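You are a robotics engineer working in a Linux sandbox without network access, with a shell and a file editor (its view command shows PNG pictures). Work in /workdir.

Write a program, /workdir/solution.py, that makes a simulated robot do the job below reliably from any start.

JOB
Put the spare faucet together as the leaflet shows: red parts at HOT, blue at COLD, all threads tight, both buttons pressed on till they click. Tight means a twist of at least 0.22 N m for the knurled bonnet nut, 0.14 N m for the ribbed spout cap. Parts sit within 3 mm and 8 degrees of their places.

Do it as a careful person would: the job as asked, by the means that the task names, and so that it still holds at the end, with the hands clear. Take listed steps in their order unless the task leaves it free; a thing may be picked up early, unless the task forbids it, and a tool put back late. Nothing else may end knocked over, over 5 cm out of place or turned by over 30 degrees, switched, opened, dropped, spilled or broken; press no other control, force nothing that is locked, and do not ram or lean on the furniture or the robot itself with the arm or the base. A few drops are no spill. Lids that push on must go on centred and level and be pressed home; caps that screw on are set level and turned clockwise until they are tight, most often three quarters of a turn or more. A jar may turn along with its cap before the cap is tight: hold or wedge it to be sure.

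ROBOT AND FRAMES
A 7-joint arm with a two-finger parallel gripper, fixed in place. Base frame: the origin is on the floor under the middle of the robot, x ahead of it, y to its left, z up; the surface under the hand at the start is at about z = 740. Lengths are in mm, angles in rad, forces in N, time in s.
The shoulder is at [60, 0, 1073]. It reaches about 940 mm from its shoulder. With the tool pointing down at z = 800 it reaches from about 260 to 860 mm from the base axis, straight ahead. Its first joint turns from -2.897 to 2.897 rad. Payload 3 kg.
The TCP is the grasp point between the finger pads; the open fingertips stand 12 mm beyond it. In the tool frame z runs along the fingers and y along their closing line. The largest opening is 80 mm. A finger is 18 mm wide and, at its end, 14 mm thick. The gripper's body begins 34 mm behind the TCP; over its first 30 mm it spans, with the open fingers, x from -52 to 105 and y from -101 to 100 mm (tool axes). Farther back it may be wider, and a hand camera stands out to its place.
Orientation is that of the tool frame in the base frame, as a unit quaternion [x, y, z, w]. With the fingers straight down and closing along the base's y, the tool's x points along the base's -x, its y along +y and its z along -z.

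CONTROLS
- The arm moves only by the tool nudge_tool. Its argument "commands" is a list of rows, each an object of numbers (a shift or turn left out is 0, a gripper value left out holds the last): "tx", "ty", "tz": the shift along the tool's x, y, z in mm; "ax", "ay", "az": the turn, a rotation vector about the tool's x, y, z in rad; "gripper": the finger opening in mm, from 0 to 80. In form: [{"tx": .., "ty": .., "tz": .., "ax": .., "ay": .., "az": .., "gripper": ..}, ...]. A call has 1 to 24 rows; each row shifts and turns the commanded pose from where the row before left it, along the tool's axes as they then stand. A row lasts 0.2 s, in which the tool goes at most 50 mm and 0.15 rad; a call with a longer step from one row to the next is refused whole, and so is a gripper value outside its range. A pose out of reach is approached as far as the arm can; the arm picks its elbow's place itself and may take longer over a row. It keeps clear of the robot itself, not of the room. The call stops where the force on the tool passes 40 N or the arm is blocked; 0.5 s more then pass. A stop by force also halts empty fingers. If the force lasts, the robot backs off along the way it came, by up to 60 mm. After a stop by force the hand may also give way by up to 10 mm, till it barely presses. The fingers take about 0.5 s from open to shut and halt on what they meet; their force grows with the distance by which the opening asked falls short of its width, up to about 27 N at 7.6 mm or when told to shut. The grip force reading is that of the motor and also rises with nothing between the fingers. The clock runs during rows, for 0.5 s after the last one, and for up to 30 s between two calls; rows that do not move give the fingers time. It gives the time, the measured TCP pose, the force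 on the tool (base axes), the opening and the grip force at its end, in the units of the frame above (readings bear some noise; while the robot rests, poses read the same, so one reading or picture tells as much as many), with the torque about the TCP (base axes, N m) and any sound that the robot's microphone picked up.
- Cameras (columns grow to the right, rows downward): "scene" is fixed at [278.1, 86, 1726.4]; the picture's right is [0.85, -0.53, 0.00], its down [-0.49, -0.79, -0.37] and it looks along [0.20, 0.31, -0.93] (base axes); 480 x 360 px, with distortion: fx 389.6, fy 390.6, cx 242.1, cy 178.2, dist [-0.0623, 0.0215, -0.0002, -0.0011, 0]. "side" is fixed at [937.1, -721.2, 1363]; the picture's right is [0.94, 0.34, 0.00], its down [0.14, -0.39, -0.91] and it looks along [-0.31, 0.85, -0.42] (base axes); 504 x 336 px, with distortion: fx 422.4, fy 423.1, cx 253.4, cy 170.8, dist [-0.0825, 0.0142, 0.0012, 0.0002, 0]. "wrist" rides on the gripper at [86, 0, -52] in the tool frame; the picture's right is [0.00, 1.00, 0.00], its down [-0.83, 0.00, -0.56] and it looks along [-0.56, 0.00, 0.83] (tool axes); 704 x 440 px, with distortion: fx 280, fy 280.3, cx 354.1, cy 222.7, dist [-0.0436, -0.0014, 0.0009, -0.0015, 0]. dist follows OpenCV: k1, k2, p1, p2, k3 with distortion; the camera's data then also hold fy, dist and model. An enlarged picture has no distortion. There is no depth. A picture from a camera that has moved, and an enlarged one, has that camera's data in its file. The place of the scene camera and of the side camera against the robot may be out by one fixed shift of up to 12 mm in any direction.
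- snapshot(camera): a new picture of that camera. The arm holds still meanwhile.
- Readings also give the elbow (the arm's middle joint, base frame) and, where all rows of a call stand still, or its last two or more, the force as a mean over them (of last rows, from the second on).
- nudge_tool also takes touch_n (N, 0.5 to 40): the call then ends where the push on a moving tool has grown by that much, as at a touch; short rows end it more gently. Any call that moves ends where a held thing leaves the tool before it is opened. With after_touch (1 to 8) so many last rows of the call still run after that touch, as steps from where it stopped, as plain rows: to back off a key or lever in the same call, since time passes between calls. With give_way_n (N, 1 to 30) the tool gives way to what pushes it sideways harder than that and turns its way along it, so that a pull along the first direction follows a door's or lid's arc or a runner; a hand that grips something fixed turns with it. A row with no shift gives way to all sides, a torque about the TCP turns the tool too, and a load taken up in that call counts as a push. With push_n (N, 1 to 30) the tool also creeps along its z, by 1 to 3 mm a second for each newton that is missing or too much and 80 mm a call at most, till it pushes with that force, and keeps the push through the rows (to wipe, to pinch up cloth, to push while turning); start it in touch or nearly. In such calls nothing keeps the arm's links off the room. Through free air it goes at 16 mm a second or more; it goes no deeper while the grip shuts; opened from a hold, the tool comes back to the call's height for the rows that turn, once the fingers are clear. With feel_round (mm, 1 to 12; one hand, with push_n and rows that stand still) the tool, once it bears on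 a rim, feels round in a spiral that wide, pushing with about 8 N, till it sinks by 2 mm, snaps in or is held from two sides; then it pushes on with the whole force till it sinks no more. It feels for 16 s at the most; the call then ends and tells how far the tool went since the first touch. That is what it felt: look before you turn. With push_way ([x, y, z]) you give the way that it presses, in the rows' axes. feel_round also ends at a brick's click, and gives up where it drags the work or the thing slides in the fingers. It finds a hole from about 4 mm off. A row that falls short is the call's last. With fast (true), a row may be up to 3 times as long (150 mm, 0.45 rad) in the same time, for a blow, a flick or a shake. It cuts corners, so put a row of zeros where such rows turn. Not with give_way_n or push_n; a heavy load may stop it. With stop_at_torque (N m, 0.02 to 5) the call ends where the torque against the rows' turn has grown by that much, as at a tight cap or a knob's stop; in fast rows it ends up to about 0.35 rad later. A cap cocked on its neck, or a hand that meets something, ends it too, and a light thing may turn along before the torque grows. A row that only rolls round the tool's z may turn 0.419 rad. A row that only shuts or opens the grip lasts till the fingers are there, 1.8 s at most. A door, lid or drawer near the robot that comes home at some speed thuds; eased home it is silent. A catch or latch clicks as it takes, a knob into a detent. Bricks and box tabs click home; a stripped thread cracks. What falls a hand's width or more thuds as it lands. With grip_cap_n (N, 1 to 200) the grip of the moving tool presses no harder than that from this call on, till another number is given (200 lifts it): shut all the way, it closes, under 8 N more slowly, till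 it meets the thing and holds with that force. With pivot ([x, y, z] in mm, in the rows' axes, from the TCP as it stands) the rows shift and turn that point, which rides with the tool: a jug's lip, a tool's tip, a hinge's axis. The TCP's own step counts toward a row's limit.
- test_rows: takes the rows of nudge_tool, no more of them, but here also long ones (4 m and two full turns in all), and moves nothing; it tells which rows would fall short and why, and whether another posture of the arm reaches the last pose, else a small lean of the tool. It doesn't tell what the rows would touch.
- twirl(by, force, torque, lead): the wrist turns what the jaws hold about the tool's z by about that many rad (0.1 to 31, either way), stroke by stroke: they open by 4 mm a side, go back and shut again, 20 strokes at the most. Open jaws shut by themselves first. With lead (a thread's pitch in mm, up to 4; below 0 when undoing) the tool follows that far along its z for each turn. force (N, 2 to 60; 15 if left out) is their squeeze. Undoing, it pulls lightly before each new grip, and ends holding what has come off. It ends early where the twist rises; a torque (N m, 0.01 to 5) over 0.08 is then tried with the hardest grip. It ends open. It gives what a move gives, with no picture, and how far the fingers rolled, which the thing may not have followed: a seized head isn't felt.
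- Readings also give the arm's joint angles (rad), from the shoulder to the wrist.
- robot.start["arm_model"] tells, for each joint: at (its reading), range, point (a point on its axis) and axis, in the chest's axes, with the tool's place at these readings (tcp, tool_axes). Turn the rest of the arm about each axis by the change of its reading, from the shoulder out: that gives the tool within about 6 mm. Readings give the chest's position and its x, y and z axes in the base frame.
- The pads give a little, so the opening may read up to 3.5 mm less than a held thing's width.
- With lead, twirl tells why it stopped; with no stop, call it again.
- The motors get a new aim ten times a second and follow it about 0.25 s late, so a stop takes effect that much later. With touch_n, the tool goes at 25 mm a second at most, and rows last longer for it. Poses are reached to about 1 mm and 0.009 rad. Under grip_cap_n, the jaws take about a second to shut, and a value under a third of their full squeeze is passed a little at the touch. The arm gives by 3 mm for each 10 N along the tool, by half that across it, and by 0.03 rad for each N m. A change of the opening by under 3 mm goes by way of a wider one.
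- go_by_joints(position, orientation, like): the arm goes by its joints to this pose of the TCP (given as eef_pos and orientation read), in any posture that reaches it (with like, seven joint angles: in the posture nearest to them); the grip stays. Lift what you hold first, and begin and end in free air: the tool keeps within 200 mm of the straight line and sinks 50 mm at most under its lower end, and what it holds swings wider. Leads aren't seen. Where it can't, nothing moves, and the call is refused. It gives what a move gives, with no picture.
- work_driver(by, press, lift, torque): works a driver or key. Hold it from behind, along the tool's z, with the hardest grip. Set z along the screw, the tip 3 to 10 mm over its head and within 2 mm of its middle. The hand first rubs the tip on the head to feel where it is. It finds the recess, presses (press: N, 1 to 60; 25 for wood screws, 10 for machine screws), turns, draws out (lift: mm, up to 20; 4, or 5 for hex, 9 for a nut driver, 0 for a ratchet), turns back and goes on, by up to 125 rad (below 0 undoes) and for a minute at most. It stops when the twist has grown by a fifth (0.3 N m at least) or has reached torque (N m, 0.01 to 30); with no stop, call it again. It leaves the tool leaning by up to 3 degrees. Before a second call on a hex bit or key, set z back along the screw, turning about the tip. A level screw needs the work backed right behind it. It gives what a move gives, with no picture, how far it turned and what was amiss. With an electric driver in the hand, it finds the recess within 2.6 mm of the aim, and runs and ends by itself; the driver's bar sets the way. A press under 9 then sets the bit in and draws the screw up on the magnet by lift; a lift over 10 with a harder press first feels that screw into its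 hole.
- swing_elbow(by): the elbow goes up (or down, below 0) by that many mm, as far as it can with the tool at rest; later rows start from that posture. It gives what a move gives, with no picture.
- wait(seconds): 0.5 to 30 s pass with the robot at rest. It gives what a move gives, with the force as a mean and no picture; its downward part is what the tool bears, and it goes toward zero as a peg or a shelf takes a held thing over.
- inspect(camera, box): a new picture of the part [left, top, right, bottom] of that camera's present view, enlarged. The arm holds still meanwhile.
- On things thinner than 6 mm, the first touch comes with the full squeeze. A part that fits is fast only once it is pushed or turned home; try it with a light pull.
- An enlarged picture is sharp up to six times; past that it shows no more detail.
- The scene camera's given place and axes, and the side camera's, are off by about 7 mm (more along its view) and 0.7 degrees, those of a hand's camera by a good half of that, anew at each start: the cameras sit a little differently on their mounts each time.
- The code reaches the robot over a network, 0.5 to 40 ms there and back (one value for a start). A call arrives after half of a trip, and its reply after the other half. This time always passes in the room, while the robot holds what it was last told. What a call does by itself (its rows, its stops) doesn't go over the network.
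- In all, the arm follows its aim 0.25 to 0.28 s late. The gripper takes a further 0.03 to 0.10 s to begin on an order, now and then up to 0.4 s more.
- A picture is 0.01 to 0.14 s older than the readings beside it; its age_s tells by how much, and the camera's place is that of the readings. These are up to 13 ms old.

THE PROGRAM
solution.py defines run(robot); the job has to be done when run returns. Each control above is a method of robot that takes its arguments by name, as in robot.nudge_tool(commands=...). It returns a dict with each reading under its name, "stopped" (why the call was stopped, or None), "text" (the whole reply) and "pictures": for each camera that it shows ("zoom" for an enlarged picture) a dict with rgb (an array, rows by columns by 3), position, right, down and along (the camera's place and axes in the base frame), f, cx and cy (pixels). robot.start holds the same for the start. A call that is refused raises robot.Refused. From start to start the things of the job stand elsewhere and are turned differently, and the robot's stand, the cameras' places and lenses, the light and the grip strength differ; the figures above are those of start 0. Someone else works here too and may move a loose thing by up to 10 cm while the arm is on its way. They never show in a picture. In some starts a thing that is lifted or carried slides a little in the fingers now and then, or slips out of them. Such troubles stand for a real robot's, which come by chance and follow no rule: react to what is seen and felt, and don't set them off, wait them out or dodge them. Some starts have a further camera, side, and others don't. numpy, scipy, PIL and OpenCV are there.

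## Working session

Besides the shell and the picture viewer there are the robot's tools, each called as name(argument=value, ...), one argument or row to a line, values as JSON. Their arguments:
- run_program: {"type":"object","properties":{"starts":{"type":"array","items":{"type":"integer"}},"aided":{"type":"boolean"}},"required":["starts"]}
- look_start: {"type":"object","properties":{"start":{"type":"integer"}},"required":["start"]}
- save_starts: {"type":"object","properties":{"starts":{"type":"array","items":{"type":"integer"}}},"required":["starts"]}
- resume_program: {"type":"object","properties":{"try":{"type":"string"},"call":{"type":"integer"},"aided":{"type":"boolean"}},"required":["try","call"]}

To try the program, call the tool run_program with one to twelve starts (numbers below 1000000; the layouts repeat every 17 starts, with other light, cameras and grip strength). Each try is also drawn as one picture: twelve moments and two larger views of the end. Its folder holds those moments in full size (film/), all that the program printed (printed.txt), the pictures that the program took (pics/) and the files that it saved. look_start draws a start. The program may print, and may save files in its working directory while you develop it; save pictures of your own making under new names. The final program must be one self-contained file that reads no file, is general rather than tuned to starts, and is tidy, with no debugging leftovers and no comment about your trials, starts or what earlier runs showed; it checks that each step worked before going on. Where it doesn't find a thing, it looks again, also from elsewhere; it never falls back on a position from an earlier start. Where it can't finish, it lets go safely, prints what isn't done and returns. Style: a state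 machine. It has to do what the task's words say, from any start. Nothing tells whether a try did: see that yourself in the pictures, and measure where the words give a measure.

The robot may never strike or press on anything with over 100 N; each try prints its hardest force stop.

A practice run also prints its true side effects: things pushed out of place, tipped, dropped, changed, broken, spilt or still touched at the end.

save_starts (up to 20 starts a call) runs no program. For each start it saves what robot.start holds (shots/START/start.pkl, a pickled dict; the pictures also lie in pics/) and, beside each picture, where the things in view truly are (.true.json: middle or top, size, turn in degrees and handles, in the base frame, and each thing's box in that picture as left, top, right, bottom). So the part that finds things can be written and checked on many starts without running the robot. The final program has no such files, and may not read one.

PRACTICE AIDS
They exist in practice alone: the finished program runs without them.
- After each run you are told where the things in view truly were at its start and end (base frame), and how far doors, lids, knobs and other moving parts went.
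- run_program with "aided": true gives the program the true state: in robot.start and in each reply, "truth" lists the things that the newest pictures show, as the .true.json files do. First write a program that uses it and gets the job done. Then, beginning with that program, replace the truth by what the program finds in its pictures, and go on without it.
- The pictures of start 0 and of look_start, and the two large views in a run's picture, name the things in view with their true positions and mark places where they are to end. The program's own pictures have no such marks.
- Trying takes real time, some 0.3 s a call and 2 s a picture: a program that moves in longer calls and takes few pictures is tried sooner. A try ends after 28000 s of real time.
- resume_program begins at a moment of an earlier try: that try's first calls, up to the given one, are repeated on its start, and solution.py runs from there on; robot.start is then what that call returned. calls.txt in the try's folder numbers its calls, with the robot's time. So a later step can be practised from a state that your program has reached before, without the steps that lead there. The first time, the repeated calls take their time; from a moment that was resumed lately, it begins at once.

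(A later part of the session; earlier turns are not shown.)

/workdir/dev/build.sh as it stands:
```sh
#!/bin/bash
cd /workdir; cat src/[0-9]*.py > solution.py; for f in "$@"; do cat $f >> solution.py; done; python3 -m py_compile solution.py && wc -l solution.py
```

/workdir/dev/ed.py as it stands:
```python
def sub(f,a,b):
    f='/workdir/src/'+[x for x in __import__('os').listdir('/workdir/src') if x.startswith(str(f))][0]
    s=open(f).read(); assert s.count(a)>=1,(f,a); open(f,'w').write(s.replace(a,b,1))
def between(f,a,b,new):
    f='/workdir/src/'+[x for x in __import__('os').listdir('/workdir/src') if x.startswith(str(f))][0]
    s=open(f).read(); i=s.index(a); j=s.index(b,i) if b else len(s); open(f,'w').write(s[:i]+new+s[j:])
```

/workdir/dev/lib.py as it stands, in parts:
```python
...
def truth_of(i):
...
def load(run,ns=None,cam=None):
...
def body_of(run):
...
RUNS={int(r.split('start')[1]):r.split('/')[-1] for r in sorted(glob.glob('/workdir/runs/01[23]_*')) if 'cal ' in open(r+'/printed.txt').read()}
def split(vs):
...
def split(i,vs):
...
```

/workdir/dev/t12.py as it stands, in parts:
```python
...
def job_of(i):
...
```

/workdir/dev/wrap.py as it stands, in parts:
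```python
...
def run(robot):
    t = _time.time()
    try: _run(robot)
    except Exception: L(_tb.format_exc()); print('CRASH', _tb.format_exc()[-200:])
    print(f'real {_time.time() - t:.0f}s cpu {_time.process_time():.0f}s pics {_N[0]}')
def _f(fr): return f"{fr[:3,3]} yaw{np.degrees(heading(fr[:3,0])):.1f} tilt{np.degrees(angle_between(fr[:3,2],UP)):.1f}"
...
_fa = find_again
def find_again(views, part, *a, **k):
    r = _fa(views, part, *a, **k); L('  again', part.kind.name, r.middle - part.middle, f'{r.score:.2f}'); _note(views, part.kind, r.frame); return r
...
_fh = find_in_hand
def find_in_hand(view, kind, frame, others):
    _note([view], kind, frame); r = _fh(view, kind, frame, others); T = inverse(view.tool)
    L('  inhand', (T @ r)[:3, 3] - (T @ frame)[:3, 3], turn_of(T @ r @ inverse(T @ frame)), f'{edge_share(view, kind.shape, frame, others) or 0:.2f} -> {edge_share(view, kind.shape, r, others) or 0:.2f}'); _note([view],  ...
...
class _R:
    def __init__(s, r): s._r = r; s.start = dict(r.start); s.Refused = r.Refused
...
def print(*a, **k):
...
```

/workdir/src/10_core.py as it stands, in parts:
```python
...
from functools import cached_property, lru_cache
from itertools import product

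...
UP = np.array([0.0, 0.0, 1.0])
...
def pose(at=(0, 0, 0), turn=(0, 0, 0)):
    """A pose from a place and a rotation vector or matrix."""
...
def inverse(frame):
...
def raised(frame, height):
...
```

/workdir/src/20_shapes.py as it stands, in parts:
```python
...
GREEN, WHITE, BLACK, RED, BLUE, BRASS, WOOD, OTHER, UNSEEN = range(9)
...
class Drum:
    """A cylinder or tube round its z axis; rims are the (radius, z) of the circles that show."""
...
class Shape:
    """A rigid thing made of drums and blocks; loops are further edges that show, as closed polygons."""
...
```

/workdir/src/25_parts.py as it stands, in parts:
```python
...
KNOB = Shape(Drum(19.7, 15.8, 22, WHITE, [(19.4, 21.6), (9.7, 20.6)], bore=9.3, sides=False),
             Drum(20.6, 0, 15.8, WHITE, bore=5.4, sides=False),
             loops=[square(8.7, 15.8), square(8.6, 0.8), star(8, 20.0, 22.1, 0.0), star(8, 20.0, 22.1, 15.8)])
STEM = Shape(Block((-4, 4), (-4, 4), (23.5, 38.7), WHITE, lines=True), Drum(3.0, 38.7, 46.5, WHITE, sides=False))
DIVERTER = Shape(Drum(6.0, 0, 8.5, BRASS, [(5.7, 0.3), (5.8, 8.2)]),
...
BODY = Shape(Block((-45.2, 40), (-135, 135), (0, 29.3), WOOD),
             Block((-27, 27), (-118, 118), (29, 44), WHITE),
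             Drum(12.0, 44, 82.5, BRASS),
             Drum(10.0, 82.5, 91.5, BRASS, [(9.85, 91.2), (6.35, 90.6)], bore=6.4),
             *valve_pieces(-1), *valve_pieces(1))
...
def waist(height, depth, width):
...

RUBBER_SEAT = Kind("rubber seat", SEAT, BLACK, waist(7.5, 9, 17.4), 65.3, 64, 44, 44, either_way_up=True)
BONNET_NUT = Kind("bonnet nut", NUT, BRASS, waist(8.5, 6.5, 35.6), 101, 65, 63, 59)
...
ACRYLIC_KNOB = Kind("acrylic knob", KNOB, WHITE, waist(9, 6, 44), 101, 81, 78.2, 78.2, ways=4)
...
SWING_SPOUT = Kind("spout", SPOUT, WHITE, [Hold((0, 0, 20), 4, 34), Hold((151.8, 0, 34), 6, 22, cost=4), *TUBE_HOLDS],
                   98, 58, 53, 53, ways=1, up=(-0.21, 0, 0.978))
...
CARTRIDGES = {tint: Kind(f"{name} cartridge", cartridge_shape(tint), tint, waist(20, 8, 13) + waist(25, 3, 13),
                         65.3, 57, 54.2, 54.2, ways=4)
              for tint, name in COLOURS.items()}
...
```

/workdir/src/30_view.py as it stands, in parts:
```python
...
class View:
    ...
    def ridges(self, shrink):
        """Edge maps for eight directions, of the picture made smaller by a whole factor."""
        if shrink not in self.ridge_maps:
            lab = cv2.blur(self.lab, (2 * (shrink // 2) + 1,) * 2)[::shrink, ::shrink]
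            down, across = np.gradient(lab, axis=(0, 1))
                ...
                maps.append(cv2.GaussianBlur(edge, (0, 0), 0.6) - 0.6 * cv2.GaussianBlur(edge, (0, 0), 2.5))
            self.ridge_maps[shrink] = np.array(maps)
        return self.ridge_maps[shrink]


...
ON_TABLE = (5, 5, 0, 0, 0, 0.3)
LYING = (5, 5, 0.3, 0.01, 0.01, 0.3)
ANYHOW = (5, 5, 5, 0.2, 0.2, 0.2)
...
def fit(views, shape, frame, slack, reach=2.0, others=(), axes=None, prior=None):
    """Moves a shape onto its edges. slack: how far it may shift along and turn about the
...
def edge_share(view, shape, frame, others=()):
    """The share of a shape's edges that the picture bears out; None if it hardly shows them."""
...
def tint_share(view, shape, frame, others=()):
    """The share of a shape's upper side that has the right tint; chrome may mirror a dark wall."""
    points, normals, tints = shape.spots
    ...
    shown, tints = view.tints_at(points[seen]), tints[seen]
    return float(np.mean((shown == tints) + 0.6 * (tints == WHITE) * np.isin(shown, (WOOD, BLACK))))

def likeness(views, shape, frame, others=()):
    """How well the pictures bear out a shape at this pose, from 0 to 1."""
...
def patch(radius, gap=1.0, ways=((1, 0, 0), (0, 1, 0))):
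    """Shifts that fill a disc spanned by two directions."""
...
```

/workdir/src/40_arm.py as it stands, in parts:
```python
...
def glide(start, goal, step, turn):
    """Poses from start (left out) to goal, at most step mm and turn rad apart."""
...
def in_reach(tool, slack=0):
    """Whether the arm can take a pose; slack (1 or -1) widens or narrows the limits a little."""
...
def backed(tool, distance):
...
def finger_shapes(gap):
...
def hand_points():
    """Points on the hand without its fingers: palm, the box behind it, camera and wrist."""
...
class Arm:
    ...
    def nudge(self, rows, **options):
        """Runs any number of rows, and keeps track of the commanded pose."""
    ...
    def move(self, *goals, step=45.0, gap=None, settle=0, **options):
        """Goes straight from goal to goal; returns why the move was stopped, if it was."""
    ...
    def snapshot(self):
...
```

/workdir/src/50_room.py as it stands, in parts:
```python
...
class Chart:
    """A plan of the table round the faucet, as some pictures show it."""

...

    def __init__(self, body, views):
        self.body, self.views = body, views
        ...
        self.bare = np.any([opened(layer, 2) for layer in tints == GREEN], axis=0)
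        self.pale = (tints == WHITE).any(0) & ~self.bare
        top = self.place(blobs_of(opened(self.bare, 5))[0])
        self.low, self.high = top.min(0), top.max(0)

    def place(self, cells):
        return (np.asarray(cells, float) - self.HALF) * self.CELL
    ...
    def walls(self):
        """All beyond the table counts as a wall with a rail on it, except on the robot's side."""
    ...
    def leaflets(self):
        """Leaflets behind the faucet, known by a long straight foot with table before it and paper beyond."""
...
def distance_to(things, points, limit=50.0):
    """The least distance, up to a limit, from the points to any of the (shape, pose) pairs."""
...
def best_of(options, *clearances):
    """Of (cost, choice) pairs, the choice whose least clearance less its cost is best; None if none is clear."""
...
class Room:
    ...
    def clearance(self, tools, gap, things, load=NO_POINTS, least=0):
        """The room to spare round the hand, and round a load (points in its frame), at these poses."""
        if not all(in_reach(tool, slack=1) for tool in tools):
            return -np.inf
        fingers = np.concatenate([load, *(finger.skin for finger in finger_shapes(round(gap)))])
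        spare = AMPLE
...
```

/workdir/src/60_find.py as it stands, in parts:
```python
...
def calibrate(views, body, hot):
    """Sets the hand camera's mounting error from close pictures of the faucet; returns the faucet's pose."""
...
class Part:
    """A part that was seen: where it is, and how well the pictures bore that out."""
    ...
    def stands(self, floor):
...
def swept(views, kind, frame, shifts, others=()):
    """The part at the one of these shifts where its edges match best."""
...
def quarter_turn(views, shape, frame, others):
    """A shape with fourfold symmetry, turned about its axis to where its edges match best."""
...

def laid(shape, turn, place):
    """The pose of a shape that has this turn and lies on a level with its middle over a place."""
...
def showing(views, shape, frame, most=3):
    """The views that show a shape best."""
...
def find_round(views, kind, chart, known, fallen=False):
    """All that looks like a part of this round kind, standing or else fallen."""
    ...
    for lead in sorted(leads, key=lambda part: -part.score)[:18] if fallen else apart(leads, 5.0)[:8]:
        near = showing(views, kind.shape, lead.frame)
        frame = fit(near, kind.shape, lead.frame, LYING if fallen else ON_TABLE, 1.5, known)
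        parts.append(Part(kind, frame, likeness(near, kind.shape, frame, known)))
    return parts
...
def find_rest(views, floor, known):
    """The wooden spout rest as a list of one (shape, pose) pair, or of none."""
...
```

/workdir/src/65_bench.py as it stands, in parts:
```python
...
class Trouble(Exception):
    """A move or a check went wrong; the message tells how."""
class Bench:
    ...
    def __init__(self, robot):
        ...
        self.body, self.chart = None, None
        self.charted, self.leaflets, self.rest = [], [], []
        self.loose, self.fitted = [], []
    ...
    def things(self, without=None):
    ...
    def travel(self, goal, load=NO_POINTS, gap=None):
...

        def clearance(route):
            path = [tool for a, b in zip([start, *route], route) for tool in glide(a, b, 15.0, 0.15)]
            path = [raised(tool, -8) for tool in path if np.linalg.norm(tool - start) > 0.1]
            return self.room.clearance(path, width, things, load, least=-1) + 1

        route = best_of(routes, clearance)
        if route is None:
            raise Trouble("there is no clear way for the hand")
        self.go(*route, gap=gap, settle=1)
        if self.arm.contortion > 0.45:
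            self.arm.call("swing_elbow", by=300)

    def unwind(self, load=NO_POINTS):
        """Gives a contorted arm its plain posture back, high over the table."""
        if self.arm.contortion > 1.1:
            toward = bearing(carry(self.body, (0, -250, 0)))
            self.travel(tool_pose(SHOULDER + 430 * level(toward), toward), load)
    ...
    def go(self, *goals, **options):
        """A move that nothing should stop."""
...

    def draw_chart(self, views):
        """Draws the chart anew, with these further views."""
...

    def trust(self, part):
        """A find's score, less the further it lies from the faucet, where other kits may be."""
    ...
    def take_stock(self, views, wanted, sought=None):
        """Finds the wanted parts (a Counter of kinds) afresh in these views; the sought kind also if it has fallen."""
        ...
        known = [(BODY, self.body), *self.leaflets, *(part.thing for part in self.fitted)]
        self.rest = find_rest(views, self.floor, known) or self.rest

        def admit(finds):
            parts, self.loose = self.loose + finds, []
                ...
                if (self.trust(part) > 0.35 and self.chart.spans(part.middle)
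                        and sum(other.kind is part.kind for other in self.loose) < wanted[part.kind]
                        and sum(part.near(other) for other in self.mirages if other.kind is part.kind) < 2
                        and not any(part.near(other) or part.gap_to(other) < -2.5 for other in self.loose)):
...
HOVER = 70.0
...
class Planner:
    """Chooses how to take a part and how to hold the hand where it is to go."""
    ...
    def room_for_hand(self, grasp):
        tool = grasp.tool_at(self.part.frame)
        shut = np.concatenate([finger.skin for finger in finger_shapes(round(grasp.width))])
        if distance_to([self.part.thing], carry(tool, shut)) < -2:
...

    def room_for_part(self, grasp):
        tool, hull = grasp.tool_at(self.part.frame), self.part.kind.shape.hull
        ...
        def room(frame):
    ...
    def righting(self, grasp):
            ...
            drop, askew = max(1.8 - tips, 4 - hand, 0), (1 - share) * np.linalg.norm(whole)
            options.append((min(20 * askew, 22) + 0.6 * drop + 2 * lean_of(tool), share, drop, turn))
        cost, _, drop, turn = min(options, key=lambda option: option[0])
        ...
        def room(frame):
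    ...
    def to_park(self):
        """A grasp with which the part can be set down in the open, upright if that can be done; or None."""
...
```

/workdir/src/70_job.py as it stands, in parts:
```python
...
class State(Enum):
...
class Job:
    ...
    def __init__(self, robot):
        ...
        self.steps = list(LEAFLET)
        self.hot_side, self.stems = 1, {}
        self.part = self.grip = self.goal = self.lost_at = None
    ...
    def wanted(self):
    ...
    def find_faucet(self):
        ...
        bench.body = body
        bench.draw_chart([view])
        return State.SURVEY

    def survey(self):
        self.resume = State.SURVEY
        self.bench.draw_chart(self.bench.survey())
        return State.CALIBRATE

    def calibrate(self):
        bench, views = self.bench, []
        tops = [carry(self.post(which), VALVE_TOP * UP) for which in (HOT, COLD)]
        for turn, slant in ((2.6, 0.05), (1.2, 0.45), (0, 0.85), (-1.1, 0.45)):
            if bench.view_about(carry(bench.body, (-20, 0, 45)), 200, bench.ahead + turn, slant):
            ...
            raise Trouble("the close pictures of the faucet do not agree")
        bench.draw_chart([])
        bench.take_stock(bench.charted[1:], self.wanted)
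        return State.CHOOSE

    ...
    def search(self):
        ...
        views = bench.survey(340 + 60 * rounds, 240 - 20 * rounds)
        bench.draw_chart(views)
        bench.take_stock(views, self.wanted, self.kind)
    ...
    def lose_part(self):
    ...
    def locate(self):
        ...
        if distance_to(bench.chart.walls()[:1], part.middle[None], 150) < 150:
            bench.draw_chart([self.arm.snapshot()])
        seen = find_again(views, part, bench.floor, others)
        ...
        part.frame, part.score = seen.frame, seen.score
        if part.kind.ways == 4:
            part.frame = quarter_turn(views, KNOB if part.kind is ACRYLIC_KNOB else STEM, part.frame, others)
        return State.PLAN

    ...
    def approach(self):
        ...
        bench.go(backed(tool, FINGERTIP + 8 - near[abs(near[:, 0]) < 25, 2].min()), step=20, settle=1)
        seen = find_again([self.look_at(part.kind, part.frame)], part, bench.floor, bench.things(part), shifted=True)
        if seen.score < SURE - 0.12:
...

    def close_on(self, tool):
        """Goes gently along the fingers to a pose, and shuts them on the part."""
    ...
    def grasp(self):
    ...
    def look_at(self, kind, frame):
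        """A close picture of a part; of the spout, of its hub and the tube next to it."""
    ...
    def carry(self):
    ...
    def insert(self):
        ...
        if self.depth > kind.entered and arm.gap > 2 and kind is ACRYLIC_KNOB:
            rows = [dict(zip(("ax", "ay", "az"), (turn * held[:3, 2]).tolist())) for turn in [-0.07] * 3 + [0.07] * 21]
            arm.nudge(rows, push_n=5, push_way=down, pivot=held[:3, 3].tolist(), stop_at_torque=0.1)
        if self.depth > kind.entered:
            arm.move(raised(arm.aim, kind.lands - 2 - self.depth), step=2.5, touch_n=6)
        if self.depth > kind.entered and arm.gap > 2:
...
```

```bash
cd /workdir && cat > /tmp/e.py <<'EOF'
exec(open('/workdir/dev/ed.py').read())
sub(10,'from itertools import product','from itertools import dropwhile, product')
sub(25,'(23.5, 38.7), WHITE, lines=True), Drum(3.0, 38.7,','(23.5, 38.2), WHITE, lines=True), Drum(3.0, 38.2,')
sub(25,'waist(7.5, 9, 17.4), 65.3, 64, 44, 44','waist(8, 9, 17.4), 65.3, 63, 45, 44')
sub(30,'self.ridge_maps[shrink] = np.array(maps)','self.ridge_maps[shrink] = np.round(100 * np.array(maps)).astype(np.int8)')
sub(30,'''    """The share of a shape's upper side that has the right tint; chrome may mirror a dark wall."""''','''    """The share of a shape's upper side that has the right tint; metal may mirror a dark wall."""''')
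sub(30,'''    return float(np.mean((shown == tints) + 0.6 * (tints == WHITE) * np.isin(shown, (WOOD, BLACK))))''','''    mirrors = (tints == WHITE) & np.isin(shown, (WOOD, BLACK)) | (tints == BRASS) & (shown == OTHER)
    return float(np.mean((shown == tints) + 0.6 * mirrors))''')
sub(50,'''    """A plan of the table round the faucet, as some pictures show it."""''','''    """A plan of the table round the faucet, as some pictures and an earlier chart show it."""''')
sub(50,'def __init__(self, body, views):','def __init__(self, body, views, earlier=None):')
sub(50,'''        self.pale = (tints == WHITE).any(0) & ~self.bare
''','''        self.pale = (tints == WHITE).any(0)
        if earlier:
            self.bare, self.pale = self.bare | earlier.bare, self.pale | earlier.pale
        self.pale &= ~self.bare
''')
sub(50,'''        if not all(in_reach(tool, slack=1) for tool in tools):
            return -np.inf
''','')
between(65,'    def draw_chart','    def trust','''    def draw_chart(self, views, earlier=None):
        self.chart = Chart(self.body, views, earlier)
        self.leaflets = self.leaflets if earlier else self.chart.leaflets()
        self.room.furniture = self.chart.walls() + self.leaflets

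''')
sub(65,'self.charted, self.leaflets, self.rest = [], [], []','self.leaflets, self.rest = [], []')
between(65,'        def clearance(route):','        if self.arm.contortion > 0.45','''        def clearance(route):
            path = [tool for a, b in zip([start, *route], route) for tool in glide(a, b, 15.0, 0.15)]
            path = list(dropwhile(lambda tool: not in_reach(tool, slack=1) or backs_out(tool), path))
            if not all(in_reach(tool, slack=1) for tool in path):
                return -np.inf
            return self.room.clearance([raised(tool, -8) for tool in path], width, things, load, least=-1) + 1

        def backs_out(tool):
            change = inverse(start) @ tool
            return np.allclose(change, pose(min(change[2, 3], 0) * UP), atol=0.05)

        route = best_of(routes, clearance)
        if route is None:
            raise Trouble("there is no clear way for the hand")
        self.go(*route, step=30 if len(load) else 45, gap=gap, settle=1)
''')
between(65,'        shut = np.concatenate','    def room_for_part','''        shut, spread = (np.concatenate([finger.skin for finger in finger_shapes(round(gap))])
                        for gap in (grasp.width, grasp.opening))
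        if distance_to([self.part.thing], carry(tool, shut)) < -2:
            return -np.inf
        way_out = [backed(tool, distance) for distance in (0, 8, 20, 35, HOVER)]
        return min(self.bench.room.clearance(way_out, grasp.opening, self.things),
                   5 * (distance_to([self.part.thing], np.concatenate([carry(at, spread) for at in way_out])) - 1.5),
                   3 * (distance_to([self.part.thing], carry(tool, hand_points())) - 3))

''')
sub(65,'min(20 * askew, 22)','min(25 * askew, 38)')
sub(65,'''for other in self.loose) < wanted[part.kind]
''','''for other in self.loose) < most[part.kind]
''')
sub(65,'''        self.rest = find_rest(views, self.floor, known) or self.rest
''','''        self.rest = find_rest(views, self.floor, known) or self.rest
        most = wanted + Counter([sought])
''')
sub(70,'''        bench.draw_chart([view])
''','''        self.overview = [view]
        bench.draw_chart(self.overview)
''')
sub(70,'''        self.bench.draw_chart(self.bench.survey())
''','''        self.overview += self.bench.survey()
        self.bench.draw_chart(self.overview)
''')
sub(70,'''        bench.draw_chart([])
        bench.take_stock(bench.charted[1:], self.wanted)
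''','''        bench.draw_chart(self.overview)
        bench.take_stock(self.overview[1:], self.wanted)
        self.overview.clear()
''')
sub(70,'''    def calibrate(self):
        bench, views = self.bench, []
''','''    def calibrate(self):
        bench, views = self.bench, []
        self.resume = State.CALIBRATE if self.tries[State.CALIBRATE] % 2 else State.FIND_FAUCET
''')
sub(70,'self.hot_side, self.stems = 1, {}','self.hot_side, self.stems, self.overview = 1, {}, []')
sub(70,'bench.draw_chart(views)','bench.draw_chart(views, bench.chart)')
sub(70,'bench.draw_chart([self.arm.snapshot()])','bench.draw_chart([self.arm.snapshot()], bench.chart)')
sub(70,'''        if part.kind.ways == 4:
            part.frame = quarter_turn(views, KNOB if part.kind is ACRYLIC_KNOB else STEM, part.frame, others)
''','''        if part.kind in CARTRIDGES.values():
            part.frame = quarter_turn(views, STEM, part.frame, others)
''')
between(60,'def find_again','def find_in_hand','''def find_again(views, part, floor, others):
    """A part as close pictures show it near its last place."""
    kind = part.kind
    if not views:
        return Part(kind, part.frame, 0.0)
    frame, parts = swept(views, kind, part.frame, patch(9.0, 0.7), others).frame, []
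    for slack in (ON_TABLE, ANYHOW)[:len(views)]:
        frame = fit(views, kind.shape, frame, slack, 2.0, others)
        if kind is ACRYLIC_KNOB:
            frame = quarter_turn(views, KNOB, frame, others)
        frame = fit(views, kind.shape, frame, slack, 1.0, others)
        parts.append(Part(kind, frame, likeness(views, kind.shape, frame, others)))
    return parts[0] if part.stands(floor) and parts[0].score > parts[-1].score - 0.1 else parts[-1]


''')
between(70,'        seen = find_again([self.look_at','    def close_on','''        view, others = self.look_at(part.kind, part.frame), bench.things(part)
        seen = swept([view], part.kind, part.frame, patch(9.0, 0.7), others)
        seen.frame = fit([view], part.kind.shape, seen.frame, ON_TABLE, 1.5, others)
        there = (edge_share(view, *seen.thing, others) or 0) > 0.35
        if there and np.linalg.norm(seen.middle - part.middle) < 2.5:
            return State.GRASP
        bench.go(backed(tool, HOVER))
        return self.lose_part()

''')
between(70,'            rows = [dict(zip(("ax", "ay", "az"), (turn','        if self.depth > kind.entered:\n            arm.move(raised','''            turns = np.outer(np.repeat([0.06, -0.06, 0.06, -0.06, 0.06], [2, 4, 6, 8, 4]), held[:3, 2])
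            arm.nudge([dict(zip(("ax", "ay", "az"), turn)) for turn in turns.tolist()],
                      push_n=6, push_way=down, pivot=held[:3, 3].tolist())
''')
EOF
python3 /tmp/e.py; cat dev/t12.py; sed -i "s/pics {_N\[0\]}')/pics {_N[0]} MB {__import__(\"resource\").getrusage(0).ru_maxrss >> 10}')/" dev/wrap.py; grep -n "real " dev/wrap.py
```

```text
exec(open('/workdir/dev/lib.py').read())
class Rb: pass
KINDS={k.name:k for k,_ in LEAFLET}
def job_of(i):
    vs=load(RUNS[i]); sv,cv=split(i,vs); r=Rb(); r.start=pickle.load(open(f'shots/{i}/start.pkl','rb')); j=Job(r); b=j.bench; b.body=body_of(RUNS[i]); b.draw_chart(sv); j.sv=sv
    f=f'/tmp/stock{i}.pkl'
    if not os.path.exists(f):
        b.take_stock(sv[1:],j.wanted,RUBBER_SEAT); pickle.dump(([(p.kind.name,p.frame,p.score) for p in b.loose],[x for _,x in b.rest]),open(f,'wb'))
    l,r=pickle.load(open(f,'rb')); b.loose=[Part(KINDS[n],x,s) for n,x,s in l]; b.rest=[(SPOUT_REST,x) for x in r]
    b.room.clutter=Chart(b.body,sv[1:]).clutter(b.things()+b.leaflets)
    return j
if __name__=='__main__' and sys.argv[0].endswith('t12.py'):
  for i in map(int,sys.argv[1:]):
    j=job_of(i); b=j.bench; T=truth_of(i); o=f'{i}:'
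    for k,post in LEAFLET:
        ps=[p for p in b.loose if p.kind is k]
        if not ps: o+=f' [{k.name} missing]'; continue
        p=ps[0]; e=min(np.linalg.norm(p.middle-t['centre']) for t in T if KN.get(t['name'],SWING_SPOUT) is p.kind); t0=time.time()
        pl=Planner(b,p); seat=j.post(post)@spin(np.pi); g=pl.to_fit(seat); park=g is None; g=g or pl.to_park(); dt=time.time()-t0
        l=lean_of(g.tool_at(p.frame)) if g else 9; room=pl.room_for_hand(g) if g else 0
        if e>3 or park or l>.25 or room<3 or dt>5: o+=f" [{p.kind.name} {p.middle[:2].round()} b{carry(inverse(b.body),p.middle)[:2].round()} e{e:.0f} lean{l:.2f} room{room:.1f} {dt:.0f}s"+(' PARK %.1f %.1f'%pl.righting(g)[1:] if park and g else '')+']'
        b.loose.remove(p); b.fitted.append(Part(k,raised(seat,k.home)))
    print(o,flush=True)
34:    print(f'real {_time.time() - t:.0f}s cpu {_time.process_time():.0f}s pics {_N[0]} MB {__import__("resource").getrusage(0).ru_maxrss >> 10}')
```

```bash
cd /workdir && cat > /tmp/e.py <<'EOF'
exec(open('/workdir/dev/ed.py').read())
sub(65,'pose(min(change[2, 3], 0) * UP)','pose(np.clip(change[2, 3], -35, 0) * UP)')
EOF
python3 /tmp/e.py; python3 - <<'EOF'
exec(open('/workdir/dev/lib.py').read())
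for run in ('019_start9','019_start11','019_start7','019_start8','019_start6','019_start3'):
  fs=sorted(glob.glob(f'runs/{run}/s0*.pkl'))
  for f in (fs[0],fs[-1]):
    d=pickle.load(open(f,'rb')); print(f,d['low'],d['high'],[((inverse(d['body'])@fr)[:2,3].round(),s[0][0][1]) for s,fr in d['leaflets']])
import resource
exec(open('/workdir/dev/t12.py').read().split("if __name__")[0].split('\n',1)[1])
M=lambda s:print(s,resource.getrusage(0).ru_maxrss>>10)
M('start'); j=job_of(9); M('job'); b=j.bench; b.take_stock(j.sv[1:],j.wanted,RUBBER_SEAT); M('stock')
print([(p.kind.name,round(p.score,2)) for p in b.loose if 'knob' in p.kind.name])
p=[p for p in b.loose if p.kind is SWING_SPOUT][0]; Planner(b,p).to_park(); M('park')
EOF
```

```text
runs/019_start9/s0060.pkl [-330. -666.] [288. 318.] [(array([156.,   3.]), array([-288.,  132.]))]
runs/019_start9/s0844.pkl [-330. -681.] [303. 318.] [(array([156.,   3.]), array([-288.,  132.])), (array([150.,   0.]), array([-639., -402.]))]
runs/019_start11/s0061.pkl [-330. -612.] [219. 318.] [(array([168.,  -3.]), array([-168.,  252.])), (array([141.,   0.]), array([-591., -399.]))]
runs/019_start11/s0825.pkl [-330. -612.] [306. 318.] [(array([168.,  -6.]), array([-165.,  258.])), (array([141.,   0.]), array([-591., -399.]))]
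runs/019_start7/s0057.pkl [-333. -576.] [219. 318.] [(array([139., -22.]), array([-141.,  282.]))]
runs/019_start7/s0636.pkl [-333. -576.] [219. 318.] [(array([139., -22.]), array([-141.,  282.]))]
runs/019_start8/s0095.pkl [-330. -642.] [219. 318.] [(array([141.,   5.]), array([-141.,  282.])), (array([150.,  -3.]), array([-621., -393.]))]
runs/019_start8/s0694.pkl [-330. -732.] [459. 318.] [(array([141.,   5.]), array([-141.,  282.])), (array([132.,   2.]), array([-627., -405.]))]
runs/019_start6/s0064.pkl [-330. -651.] [315. 318.] [(array([165.,  29.]), array([-192.,  234.]))]
runs/019_start6/s0471.pkl [-330. -651.] [315. 318.] [(array([165.,  29.]), array([-192.,  234.]))]
runs/019_start3/s0060.pkl [-324. -666.] [369. 318.] [(array([168.,   6.]), array([-162.,  261.]))]
runs/019_start3/s0439.pkl [-324. -666.] [369. 318.] [(array([168.,   6.]), array([-162.,  261.]))]
start 95
job 172
stock 272
[('acrylic knob', 0.47), ('acrylic knob', 0.47)]
park 272
```

```bash
cd /workdir && cat > /tmp/e.py <<'EOF'
exec(open('/workdir/dev/ed.py').read())
sub(65,'self.leaflets if earlier else self.chart.leaflets()','self.chart.leaflets()')
EOF
python3 /tmp/e.py; cat > dev/k4.py <<'EOF'
exec(open('/workdir/dev/lib.py').read())
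V={'all':KNOB,'nosqlow':Shape(*KNOB.pieces,loops=[KNOB.loops[k] for k in (0,2,3)]),'lowstar':Shape(*KNOB.pieces,loops=[KNOB.loops[k] for k in (0,2)])}
for i in sorted(RUNS):
    vs=load(RUNS[i]); sv,cv=split(i,vs); b=body_of(RUNS[i]); T=truth_of(i)
    ch=Chart(b,sv); known=[(BODY,b)]+ch.leaflets(); o=f'{i} '
    ps=find_round(sv[1:],ACRYLIC_KNOB,ch,known); tt=[np.array(t['centre']) for t in T if t['name']=='acrylic knob']; F=np.zeros(4)
    for p in ps:
        near=showing(sv[1:],KNOB,p.frame); q=quarter_turn(near,KNOB,p.frame,known); s=np.array([p.score]+[likeness(near,S,q,known) for S in V.values()])
        if min(np.linalg.norm(p.middle-c) for c in tt)<3: o+=f' {s} t{max(tint_share(v,KNOB,q) for v in near):.2f}'
        elif min(np.linalg.norm(p.middle-c) for c in tt)>12: F=np.maximum(F,s)
    print(o,'F',F)
EOF
python3 dev/k4.py
```

```text
0  [0.59 0.74 0.73 0.72] t1.00 [0.69 0.76 0.75 0.75] t1.00 F [0.27 0.27 0.27 0.28]
1  [0.45 0.6  0.59 0.56] t1.00 [0.57 0.63 0.63 0.62] t1.00 F [0.28 0.27 0.28 0.28]
3  [0.61 0.7  0.69 0.7 ] t1.00 [0.5  0.72 0.72 0.72] t1.00 F [0.25 0.28 0.29 0.3 ]
4  [0.6  0.66 0.65 0.67] t1.00 [0.51 0.63 0.63 0.65] t1.00 F [0.27 0.28 0.28 0.29]
5  [0.55 0.64 0.64 0.65] t1.00 [0.64 0.74 0.75 0.75] t1.00 F [0.3  0.3  0.31 0.31]
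6  [0.66 0.66 0.64 0.65] t1.00 [0.58 0.64 0.63 0.59] t1.00 F [0.28 0.31 0.3  0.32]
7  [0.75 0.75 0.74 0.71] t1.00 [0.64 0.71 0.71 0.71] t1.00 F [0.31 0.31 0.32 0.33]
8  [0.7  0.72 0.72 0.71] t1.00 [0.51 0.67 0.66 0.68] t1.00 F [0.24 0.26 0.27 0.26]
9  [0.47 0.61 0.61 0.58] t1.00 [0.47 0.62 0.62 0.62] t1.00 F [0.25 0.26 0.27 0.26]
10  [0.61 0.71 0.7  0.69] t1.00 [0.52 0.73 0.72 0.73] t1.00 F [0.24 0.25 0.26 0.27]
11  [0.71 0.71 0.69 0.7 ] t1.00 [0.7  0.7  0.69 0.7 ] t1.00 F [0.29 0.29 0.3  0.32]
12  [0.52 0.71 0.69 0.7 ] t1.00 [0.54 0.76 0.75 0.75] t1.00 F [0.28 0.28 0.29 0.29]
13  [0.73 0.73 0.71 0.69] t1.00 [0.56 0.66 0.65 0.67] t1.00 F [0.24 0.25 0.25 0.25]
14  [0.64 0.72 0.71 0.71] t1.00 [0.55 0.77 0.77 0.77] t1.00 F [0.29 0.3  0.31 0.32]
15  [0.63 0.63 0.62 0.6 ] t1.00 [0.52 0.69 0.69 0.65] t1.00 F [0.25 0.26 0.27 0.27]
```

```bash
cd /workdir && cat > /tmp/e.py <<'EOF'
exec(open('/workdir/dev/ed.py').read())
sub(60,'def laid(','''def refined(views, kind, frame, slack, others):
    """The part that the pictures show close to this pose."""
    frame = fit(views, kind.shape, frame, slack, 1.5, others)
    if kind is ACRYLIC_KNOB and likeness(views, KNOB, frame, others) > 0.3:
        frame = quarter_turn(views, KNOB, frame, others)
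    return Part(kind, frame, likeness(views, kind.shape, frame, others))


def laid(''')
between(60,'        near = showing(views, kind.shape, lead.frame)','    return parts\n\n\ndef apart','''        near = showing(views, kind.shape, lead.frame)
        parts.append(refined(near, kind, lead.frame, LYING if fallen else ON_TABLE, known))
''')
between(60,'        frame = fit(views, kind.shape, frame, slack, 2.0, others)\n        if kind is ACR','    return parts[0] if part.stands','''        parts.append(refined(views, kind, fit(views, kind.shape, frame, slack, 2.0, others), slack, others))
        frame = parts[-1].frame
''')
EOF
python3 /tmp/e.py; dev/build.sh dev/wrap.py; rm -rf runs/019_start{1,2,4,5,12,13}; rm -rf runs/01[2-9]*/pics
```

```text
2253 solution.py
```

run_program(
  starts=[1,2,4,5,12,13],
  aided=true,
)

```text
start 1: the program ran to its end; ended at 1315 s after 803 calls; force stops 0; side effects: none; picture: runs/020_start1/film.png
truly, at the start (base frame, mm): rubber seat middle [383.0, 785.0, 745.0], turned 51.0 degrees; red cartridge middle [225.0, 303.0, 763.0], turned 123.0 degrees; chrome bell middle [276.0, 690.0, 757.0], turned -103.0 degrees; acrylic knob middle [152.0, 509.0, 751.0], turned 26.0 degrees; rubber seat middle [473.0, 293.0, 745.0], turned 30.0 degrees; blue cartridge middle [37.0, 508.0, 763.0], turned -77.0 degrees; chrome bell middle [548.0, 418.0, 757.0], turned -96.0 degrees; acrylic knob middle [245.0, 514.0, 751.0], turned 144.0 degrees; brass diverter middle [132.0, 565.0, 755.0], turned -150.0 degrees; nylon ring middle [336.0, 465.0, 744.0], turned 46.0 degrees; swing spout middle [279.0, 459.0, 759.0], turned -148.0 degrees; knurled bonnet nut middle [216.0, 626.0, 747.0], turned 4.0 degrees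; red button middle [90.0, 424.0, 747.0], turned -49.0 degrees; knurled bonnet nut middle [449.0, 191.0, 747.0], turned 24.0 degrees; blue button middle [383.0, 377.0, 747.0], turned -48.0 degrees; ribbed spout cap middle [370.0, 677.0, 751.0], turned -57.0 degrees
truly, at the end (base frame, mm): rubber seat middle [464.0, 469.0, 789.0], turned 141.0 degrees; red cartridge middle [320.0, 613.0, 817.0], turned 135.0 degrees; chrome bell middle [464.0, 470.0, 801.0], turned -133.0 degrees; acrylic knob middle [320.0, 613.0, 829.0], turned 45.0 degrees; rubber seat middle [321.0, 613.0, 789.0], turned 68.0 degrees; blue cartridge middle [464.0, 469.0, 817.0], turned -135.0 degrees; chrome bell middle [320.0, 613.0, 801.0], turned -64.0 degrees; acrylic knob middle [464.0, 470.0, 829.0], turned 134.0 degrees; brass diverter middle [393.0, 541.0, 823.0], turned 179.0 degrees; nylon ring middle [393.0, 541.0, 789.0], turned 60.0 degrees; swing spout middle [340.0, 489.0, 824.0], turned -45.0 degrees; knurled bonnet nut middle [321.0, 613.0, 806.0], turned -21.0 degrees; red button middle [320.0, 613.0, 841.0], turned -62.0 degrees; knurled bonnet nut middle [464.0, 469.0, 806.0], turned 43.0 degrees; blue button middle [464.0, 469.0, 842.0], turned -48.0 degrees; ribbed spout cap middle [392.0, 541.0, 836.0], turned -56.0 degrees
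GRASP: the fingers met something beside the spout
GRASP: the fingers met something beside the spout
The faucet is put together.
real 1359s cpu 216s pics 212 MB 384

start 2: the program ran to its end; ended at 646 s after 424 calls; force stops 0; side effects: none; picture: runs/020_start2/film.png
truly, at the start (base frame, mm): rubber seat middle [286.0, 323.0, 745.0], turned 61.0 degrees; red cartridge middle [480.0, 3.0, 763.0], turned -1.0 degrees; chrome bell middle [730.0, 579.0, 757.0], turned 117.0 degrees; acrylic knob middle [484.0, 580.0, 751.0], turned 58.0 degrees; rubber seat middle [684.0, 208.0, 745.0], turned 107.0 degrees; blue cartridge middle [673.0, 409.0, 763.0], turned 20.0 degrees; chrome bell middle [527.0, 61.0, 757.0], turned -74.0 degrees; acrylic knob middle [327.0, 16.0, 751.0], turned 28.0 degrees; brass diverter middle [293.0, 251.0, 755.0], turned -15.0 degrees; nylon ring middle [315.0, 549.0, 744.0], turned -67.0 degrees; swing spout middle [344.0, 481.0, 761.0], turned -98.0 degrees; knurled bonnet nut middle [291.0, 198.0, 747.0], turned 70.0 degrees; red button middle [652.0, 549.0, 747.0], turned -77.0 degrees; knurled bonnet nut middle [434.0, 223.0, 747.0], turned -139.0 degrees; blue button middle [463.0, 113.0, 747.0], turned 172.0 degrees; ribbed spout cap middle [378.0, 154.0, 751.0], turned 175.0 degrees
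truly, at the end (base frame, mm): rubber seat middle [560.0, 204.0, 789.0], turned 28.0 degrees; red cartridge middle [560.0, 406.0, 817.0], turned 99.0 degrees; chrome bell middle [730.0, 579.0, 757.0], turned 117.0 degrees; acrylic knob middle [484.0, 580.0, 751.0], turned 58.0 degrees; rubber seat middle [560.0, 406.0, 789.0], turned 121.0 degrees; blue cartridge middle [560.0, 204.0, 817.0], turned -1.0 degrees; chrome bell middle [561.0, 406.0, 801.0], turned -44.0 degrees; acrylic knob middle [327.0, 16.0, 751.0], turned 28.0 degrees; brass diverter middle [293.0, 251.0, 755.0], turned -15.0 degrees; nylon ring middle [315.0, 549.0, 744.0], turned -67.0 degrees; swing spout middle [344.0, 481.0, 761.0], turned -98.0 degrees; knurled bonnet nut middle [560.0, 407.0, 806.0], turned 58.0 degrees; red button middle [652.0, 549.0, 747.0], turned -77.0 degrees; knurled bonnet nut middle [560.0, 203.0, 806.0], turned -164.0 degrees; blue button middle [463.0, 113.0, 747.0], turned 172.0 degrees; ribbed spout cap middle [378.0, 154.0, 751.0], turned 175.0 degrees
PLAN: there is no way to take the chrome bell
PLAN: there is no way to take the chrome bell
PLAN: there is no way to take the chrome bell
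PLAN: there is no way to take the chrome bell
PLAN: there is no way to take the chrome bell
PLAN: there is no way to take the chrome bell
PLAN: there is no way to take the chrome bell
PLAN: there is no way to take the chrome bell
PLAN: there is no way to take the chrome bell
Not done: chrome bell on the COLD post; acrylic knob on the HOT post; acrylic knob on the COLD post; red button on the HOT post; blue button on the COLD post; diverter on the middle post; nylon ring on the middle post; spout on the middle post; spout cap on the middle post
real 674s cpu 116s pics 111 MB 385

start 4: the program ran to its end; ended at 994 s after 649 calls; force stops 0; side effects: none; picture: runs/020_start4/film.png
truly, at the start (base frame, mm): rubber seat middle [372.0, 33.0, 745.0], turned 28.0 degrees; red cartridge middle [552.0, -222.0, 763.0], turned -31.0 degrees; chrome bell middle [732.0, 72.0, 757.0], turned -52.0 degrees; acrylic knob middle [690.0, 337.0, 751.0], turned 18.0 degrees; rubber seat middle [522.0, 88.0, 745.0], turned -157.0 degrees; blue cartridge middle [388.0, 111.0, 763.0], turned -12.0 degrees; chrome bell middle [711.0, -77.0, 757.0], turned -58.0 degrees; acrylic knob middle [550.0, -75.0, 751.0], turned -43.0 degrees; brass diverter middle [571.0, 102.0, 755.0], turned -86.0 degrees; nylon ring middle [616.0, -147.0, 744.0], turned -48.0 degrees; swing spout middle [499.0, 272.0, 761.0], turned 103.0 degrees; knurled bonnet nut middle [385.0, 363.0, 747.0], turned -23.0 degrees; red button middle [473.0, 346.0, 747.0], turned -132.0 degrees; knurled bonnet nut middle [365.0, -37.0, 747.0], turned -137.0 degrees; blue button middle [411.0, -129.0, 747.0], turned 48.0 degrees; ribbed spout cap middle [546.0, 37.0, 751.0], turned -5.0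 degrees
truly, at the end (base frame, mm): rubber seat middle [660.0, 3.0, 789.0], turned 29.0 degrees; red cartridge middle [660.0, 207.0, 817.0], turned 2.0 degrees; chrome bell middle [660.0, 207.0, 801.0], turned -36.0 degrees; acrylic knob middle [660.0, 207.0, 829.0], turned 1.0 degrees; rubber seat middle [660.0, 207.0, 789.0], turned -145.0 degrees; blue cartridge middle [660.0, 3.0, 817.0], turned -2.0 degrees; chrome bell middle [660.0, 3.0, 801.0], turned -44.0 degrees; acrylic knob middle [660.0, 4.0, 829.0], turned -2.0 degrees; brass diverter middle [660.0, 105.0, 823.0], turned -87.0 degrees; nylon ring middle [660.0, 105.0, 789.0], turned -19.0 degrees; swing spout middle [586.0, 106.0, 824.0], turned -91.0 degrees; knurled bonnet nut middle [660.0, 3.0, 806.0], turned -87.0 degrees; red button middle [660.0, 207.0, 841.0], turned -147.0 degrees; knurled bonnet nut middle [660.0, 207.0, 806.0], turned -119.0 degrees; blue button middle [660.0, 3.0, 842.0], turned 63.0 degrees; ribbed spout cap middle [660.0, 105.0, 836.0], turned -5.0 degrees
The faucet is put together.
real 997s cpu 121s pics 153 MB 380

start 5: the program ran to its end; ended at 521 s after 277 calls; force stops 1, the hardest at 40 N; side effects: none; picture: runs/020_start5/film.png
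truly, at the start (base frame, mm): rubber seat middle [453.0, 414.0, 745.0], turned 84.0 degrees; red cartridge middle [319.0, 32.0, 763.0], turned 175.0 degrees; chrome bell middle [630.0, 441.0, 757.0], turned -86.0 degrees; acrylic knob middle [528.0, 261.0, 751.0], turned 130.0 degrees; rubber seat middle [355.0, 237.0, 745.0], turned -26.0 degrees; blue cartridge middle [349.0, 539.0, 763.0], turned 25.0 degrees; chrome bell middle [706.0, -6.0, 757.0], turned -38.0 degrees; acrylic knob middle [557.0, -33.0, 751.0], turned 126.0 degrees; brass diverter middle [550.0, 86.0, 755.0], turned 25.0 degrees; nylon ring middle [706.0, 348.0, 744.0], turned 90.0 degrees; swing spout middle [700.0, 169.0, 761.0], turned -6.0 degrees; knurled bonnet nut middle [487.0, 464.0, 747.0], turned -77.0 degrees; red button middle [375.0, 421.0, 747.0], turned -97.0 degrees; knurled bonnet nut middle [493.0, 129.0, 747.0], turned -43.0 degrees; blue button middle [467.0, 42.0, 747.0], turned -151.0 degrees; ribbed spout cap middle [469.0, 343.0, 751.0], turned 177.0 degrees
truly, at the end (base frame, mm): rubber seat middle [610.0, 153.0, 789.0], turned 57.0 degrees; red cartridge middle [319.0, 32.0, 763.0], turned 175.0 degrees; chrome bell middle [630.0, 441.0, 757.0], turned -86.0 degrees; acrylic knob middle [528.0, 261.0, 751.0], turned 130.0 degrees; rubber seat middle [610.0, 357.0, 789.0], turned -33.0 degrees; blue cartridge middle [349.0, 539.0, 763.0], turned 25.0 degrees; chrome bell middle [706.0, -6.0, 757.0], turned -38.0 degrees; acrylic knob middle [557.0, -33.0, 751.0], turned 126.0 degrees; brass diverter middle [550.0, 86.0, 755.0], turned 25.0 degrees; nylon ring middle [706.0, 348.0, 744.0], turned 90.0 degrees; swing spout middle [700.0, 169.0, 761.0], turned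 -6.0 degrees; knurled bonnet nut middle [487.0, 464.0, 747.0], turned -77.0 degrees; red button middle [375.0, 421.0, 747.0], turned -97.0 degrees; knurled bonnet nut middle [493.0, 129.0, 747.0], turned -43.0 degrees; blue button middle [467.0, 42.0, 747.0], turned -151.0 degrees; ribbed spout cap middle [469.0, 343.0, 751.0], turned 177.0 degrees
SEARCH: no red cartridge is to be found
Not done: red cartridge on the HOT post; blue cartridge on the COLD post; bonnet nut on the HOT post; bonnet nut on the COLD post; chrome bell on the HOT post; chrome bell on the COLD post; acrylic knob on the HOT post; acrylic knob on the COLD post; red button on the HOT post; blue button on the COLD post; diverter on the middle post; nylon ring on the middle post; spout on the middle post; spout cap on the middle post
real 656s cpu 254s pics 121 MB 416

start 12: the program ran to its end; ended at 1183 s after 611 calls; force stops 17, the hardest at 46 N; side effects: washpump valve was pushed out of place; picture: runs/020_start12/film.png
truly, at the start (base frame, mm): rubber seat middle [494.0, 453.0, 745.0], turned -9.0 degrees; red cartridge middle [689.0, 114.0, 763.0], turned -163.0 degrees; chrome bell middle [530.0, 251.0, 757.0], turned 144.0 degrees; acrylic knob middle [328.0, 397.0, 751.0], turned 158.0 degrees; rubber seat middle [329.0, 197.0, 748.0], turned -12.0 degrees; blue cartridge middle [427.0, 401.0, 763.0], turned 76.0 degrees; chrome bell middle [515.0, 34.0, 757.0], turned 167.0 degrees; acrylic knob middle [439.0, 113.0, 751.0], turned -29.0 degrees; brass diverter middle [504.0, 486.0, 755.0], turned -73.0 degrees; nylon ring middle [350.0, 495.0, 744.0], turned -164.0 degrees; swing spout middle [391.0, 205.0, 761.0], turned 114.0 degrees; knurled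 bonnet nut middle [610.0, 457.0, 747.0], turned 87.0 degrees; red button middle [537.0, 446.0, 747.0], turned -49.0 degrees; knurled bonnet nut middle [663.0, -63.0, 747.0], turned -28.0 degrees; blue button middle [579.0, -90.0, 747.0], turned 138.0 degrees; ribbed spout cap middle [492.0, 385.0, 751.0], turned 136.0 degrees
truly, at the end (base frame, mm): rubber seat middle [610.0, 357.0, 789.0], turned -30.0 degrees; red cartridge middle [610.0, 357.0, 818.0], turned 179.0 degrees; chrome bell middle [530.0, 251.0, 757.0], turned 144.0 degrees; acrylic knob middle [328.0, 397.0, 751.0], turned 158.0 degrees; rubber seat middle [329.0, 197.0, 748.0], turned -12.0 degrees; blue cartridge middle [714.0, 191.0, 749.0], turned 10.0 degrees; chrome bell middle [515.0, 34.0, 757.0], turned 167.0 degrees; acrylic knob middle [439.0, 113.0, 751.0], turned -29.0 degrees; brass diverter middle [504.0, 486.0, 755.0], turned -73.0 degrees; nylon ring middle [350.0, 495.0, 744.0], turned -164.0 degrees; swing spout middle [391.0, 205.0, 761.0], turned 114.0 degrees; knurled bonnet nut middle [610.0, 457.0, 747.0], turned 87.0 degrees; red button middle [537.0, 446.0, 747.0], turned -49.0 degrees; knurled bonnet nut middle [663.0, -63.0, 747.0], turned -28.0 degrees; blue button middle [579.0, -90.0, 747.0], turned 138.0 degrees; ribbed spout cap middle [492.0, 385.0, 751.0], turned 136.0 degrees
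INSERT: the blue cartridge did not go on
INSERT: the blue cartridge did not go on
INSERT: the blue cartridge did not go on
INSERT: the blue cartridge did not go on
INSERT: the blue cartridge did not go on
INSERT: the blue cartridge did not go on
INSERT: the blue cartridge did not go on
INSERT: the blue cartridge did not go on
INSERT: the blue cartridge did not go on
INSERT: the blue cartridge did not go on
INSERT: the blue cartridge did not go on
INSERT: the blue cartridge did not go on
INSERT: the blue cartridge did not go on
INSERT: the blue cartridge did not go on
INSERT: the blue cartridge did not go on
INSERT: the blue cartridge did not go on
INSERT: the blue cartridge did not go on
Not done: blue cartridge on the COLD post; bonnet nut on the HOT post; bonnet nut on the COLD post; chrome bell on the HOT post; chrome bell on the COLD post; acrylic knob on the HOT post; acrylic knob on the COLD post; red button on the HOT post; blue button on the COLD post; diverter on the middle post; nylon ring on the middle post; spout on the middle post; spout cap on the middle post
real 1342s cpu 172s pics 156 MB 373

start 13: the program ran to its end; ended at 1240 s after 790 calls; force stops 2, the hardest at 40 N; side effects: none; picture: runs/020_start13/film.png
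truly, at the start (base frame, mm): rubber seat middle [297.0, -332.0, 745.0], turned 113.0 degrees; red cartridge middle [-25.0, -463.0, 763.0], turned -53.0 degrees; chrome bell middle [432.0, -384.0, 757.0], turned 49.0 degrees; acrylic knob middle [557.0, -372.0, 751.0], turned -56.0 degrees; rubber seat middle [4.0, -806.0, 745.0], turned -134.0 degrees; blue cartridge middle [497.0, -582.0, 763.0], turned 154.0 degrees; chrome bell middle [49.0, -633.0, 757.0], turned 151.0 degrees; acrylic knob middle [-59.0, -584.0, 751.0], turned 178.0 degrees; brass diverter middle [79.0, -472.0, 755.0], turned 104.0 degrees; nylon ring middle [435.0, -529.0, 744.0], turned 110.0 degrees; swing spout middle [-6.0, -349.0, 761.0], turned -128.0 degrees; knurled bonnet nut middle [133.0, -483.0, 747.0], turned 137.0 degrees; red button middle [439.0, -683.0, 747.0], turned 133.0 degrees; knurled bonnet nut middle [176.0, -346.0, 747.0], turned -150.0 degrees; blue button middle [-5.0, -535.0, 747.0], turned 152.0 degrees; ribbed spout cap middle [509.0, -469.0, 751.0], turned -41.0 degrees
truly, at the end (base frame, mm): rubber seat middle [357.0, -610.0, 789.0], turned 93.0 degrees; red cartridge middle [357.0, -610.0, 817.0], turned 0.0 degrees; chrome bell middle [153.0, -611.0, 801.0], turned 18.0 degrees; acrylic knob middle [154.0, -610.0, 829.0], turned -89.0 degrees; rubber seat middle [153.0, -610.0, 789.0], turned -179.0 degrees; blue cartridge middle [154.0, -610.0, 817.0], turned 91.0 degrees; chrome bell middle [356.0, -610.0, 801.0], turned 179.0 degrees; acrylic knob middle [357.0, -610.0, 829.0], turned -90.0 degrees; brass diverter middle [255.0, -610.0, 823.0], turned 119.0 degrees; nylon ring middle [255.0, -610.0, 789.0], turned 92.0 degrees; swing spout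 middle [256.0, -536.0, 824.0], turned 179.0 degrees; knurled bonnet nut middle [153.0, -610.0, 806.0], turned 128.0 degrees; red button middle [357.0, -610.0, 841.0], turned 133.0 degrees; knurled bonnet nut middle [357.0, -610.0, 806.0], turned -156.0 degrees; blue button middle [154.0, -610.0, 841.0], turned 167.0 degrees; ribbed spout cap middle [255.0, -610.0, 836.0], turned -70.0 degrees
INSERT: the rubber seat did not go on
CARRY: a move fell short (stopped in row 8: the held thing left the tool; the commanded pose is now the measured one)
GRASP: the fingers met something beside the acrylic knob
CARRY: a move fell short (stopped in row 1: the held thing left the tool; the commanded pose is now the measured one)
The faucet is put together.
real 1302s cpu 203s pics 204 MB 371
```

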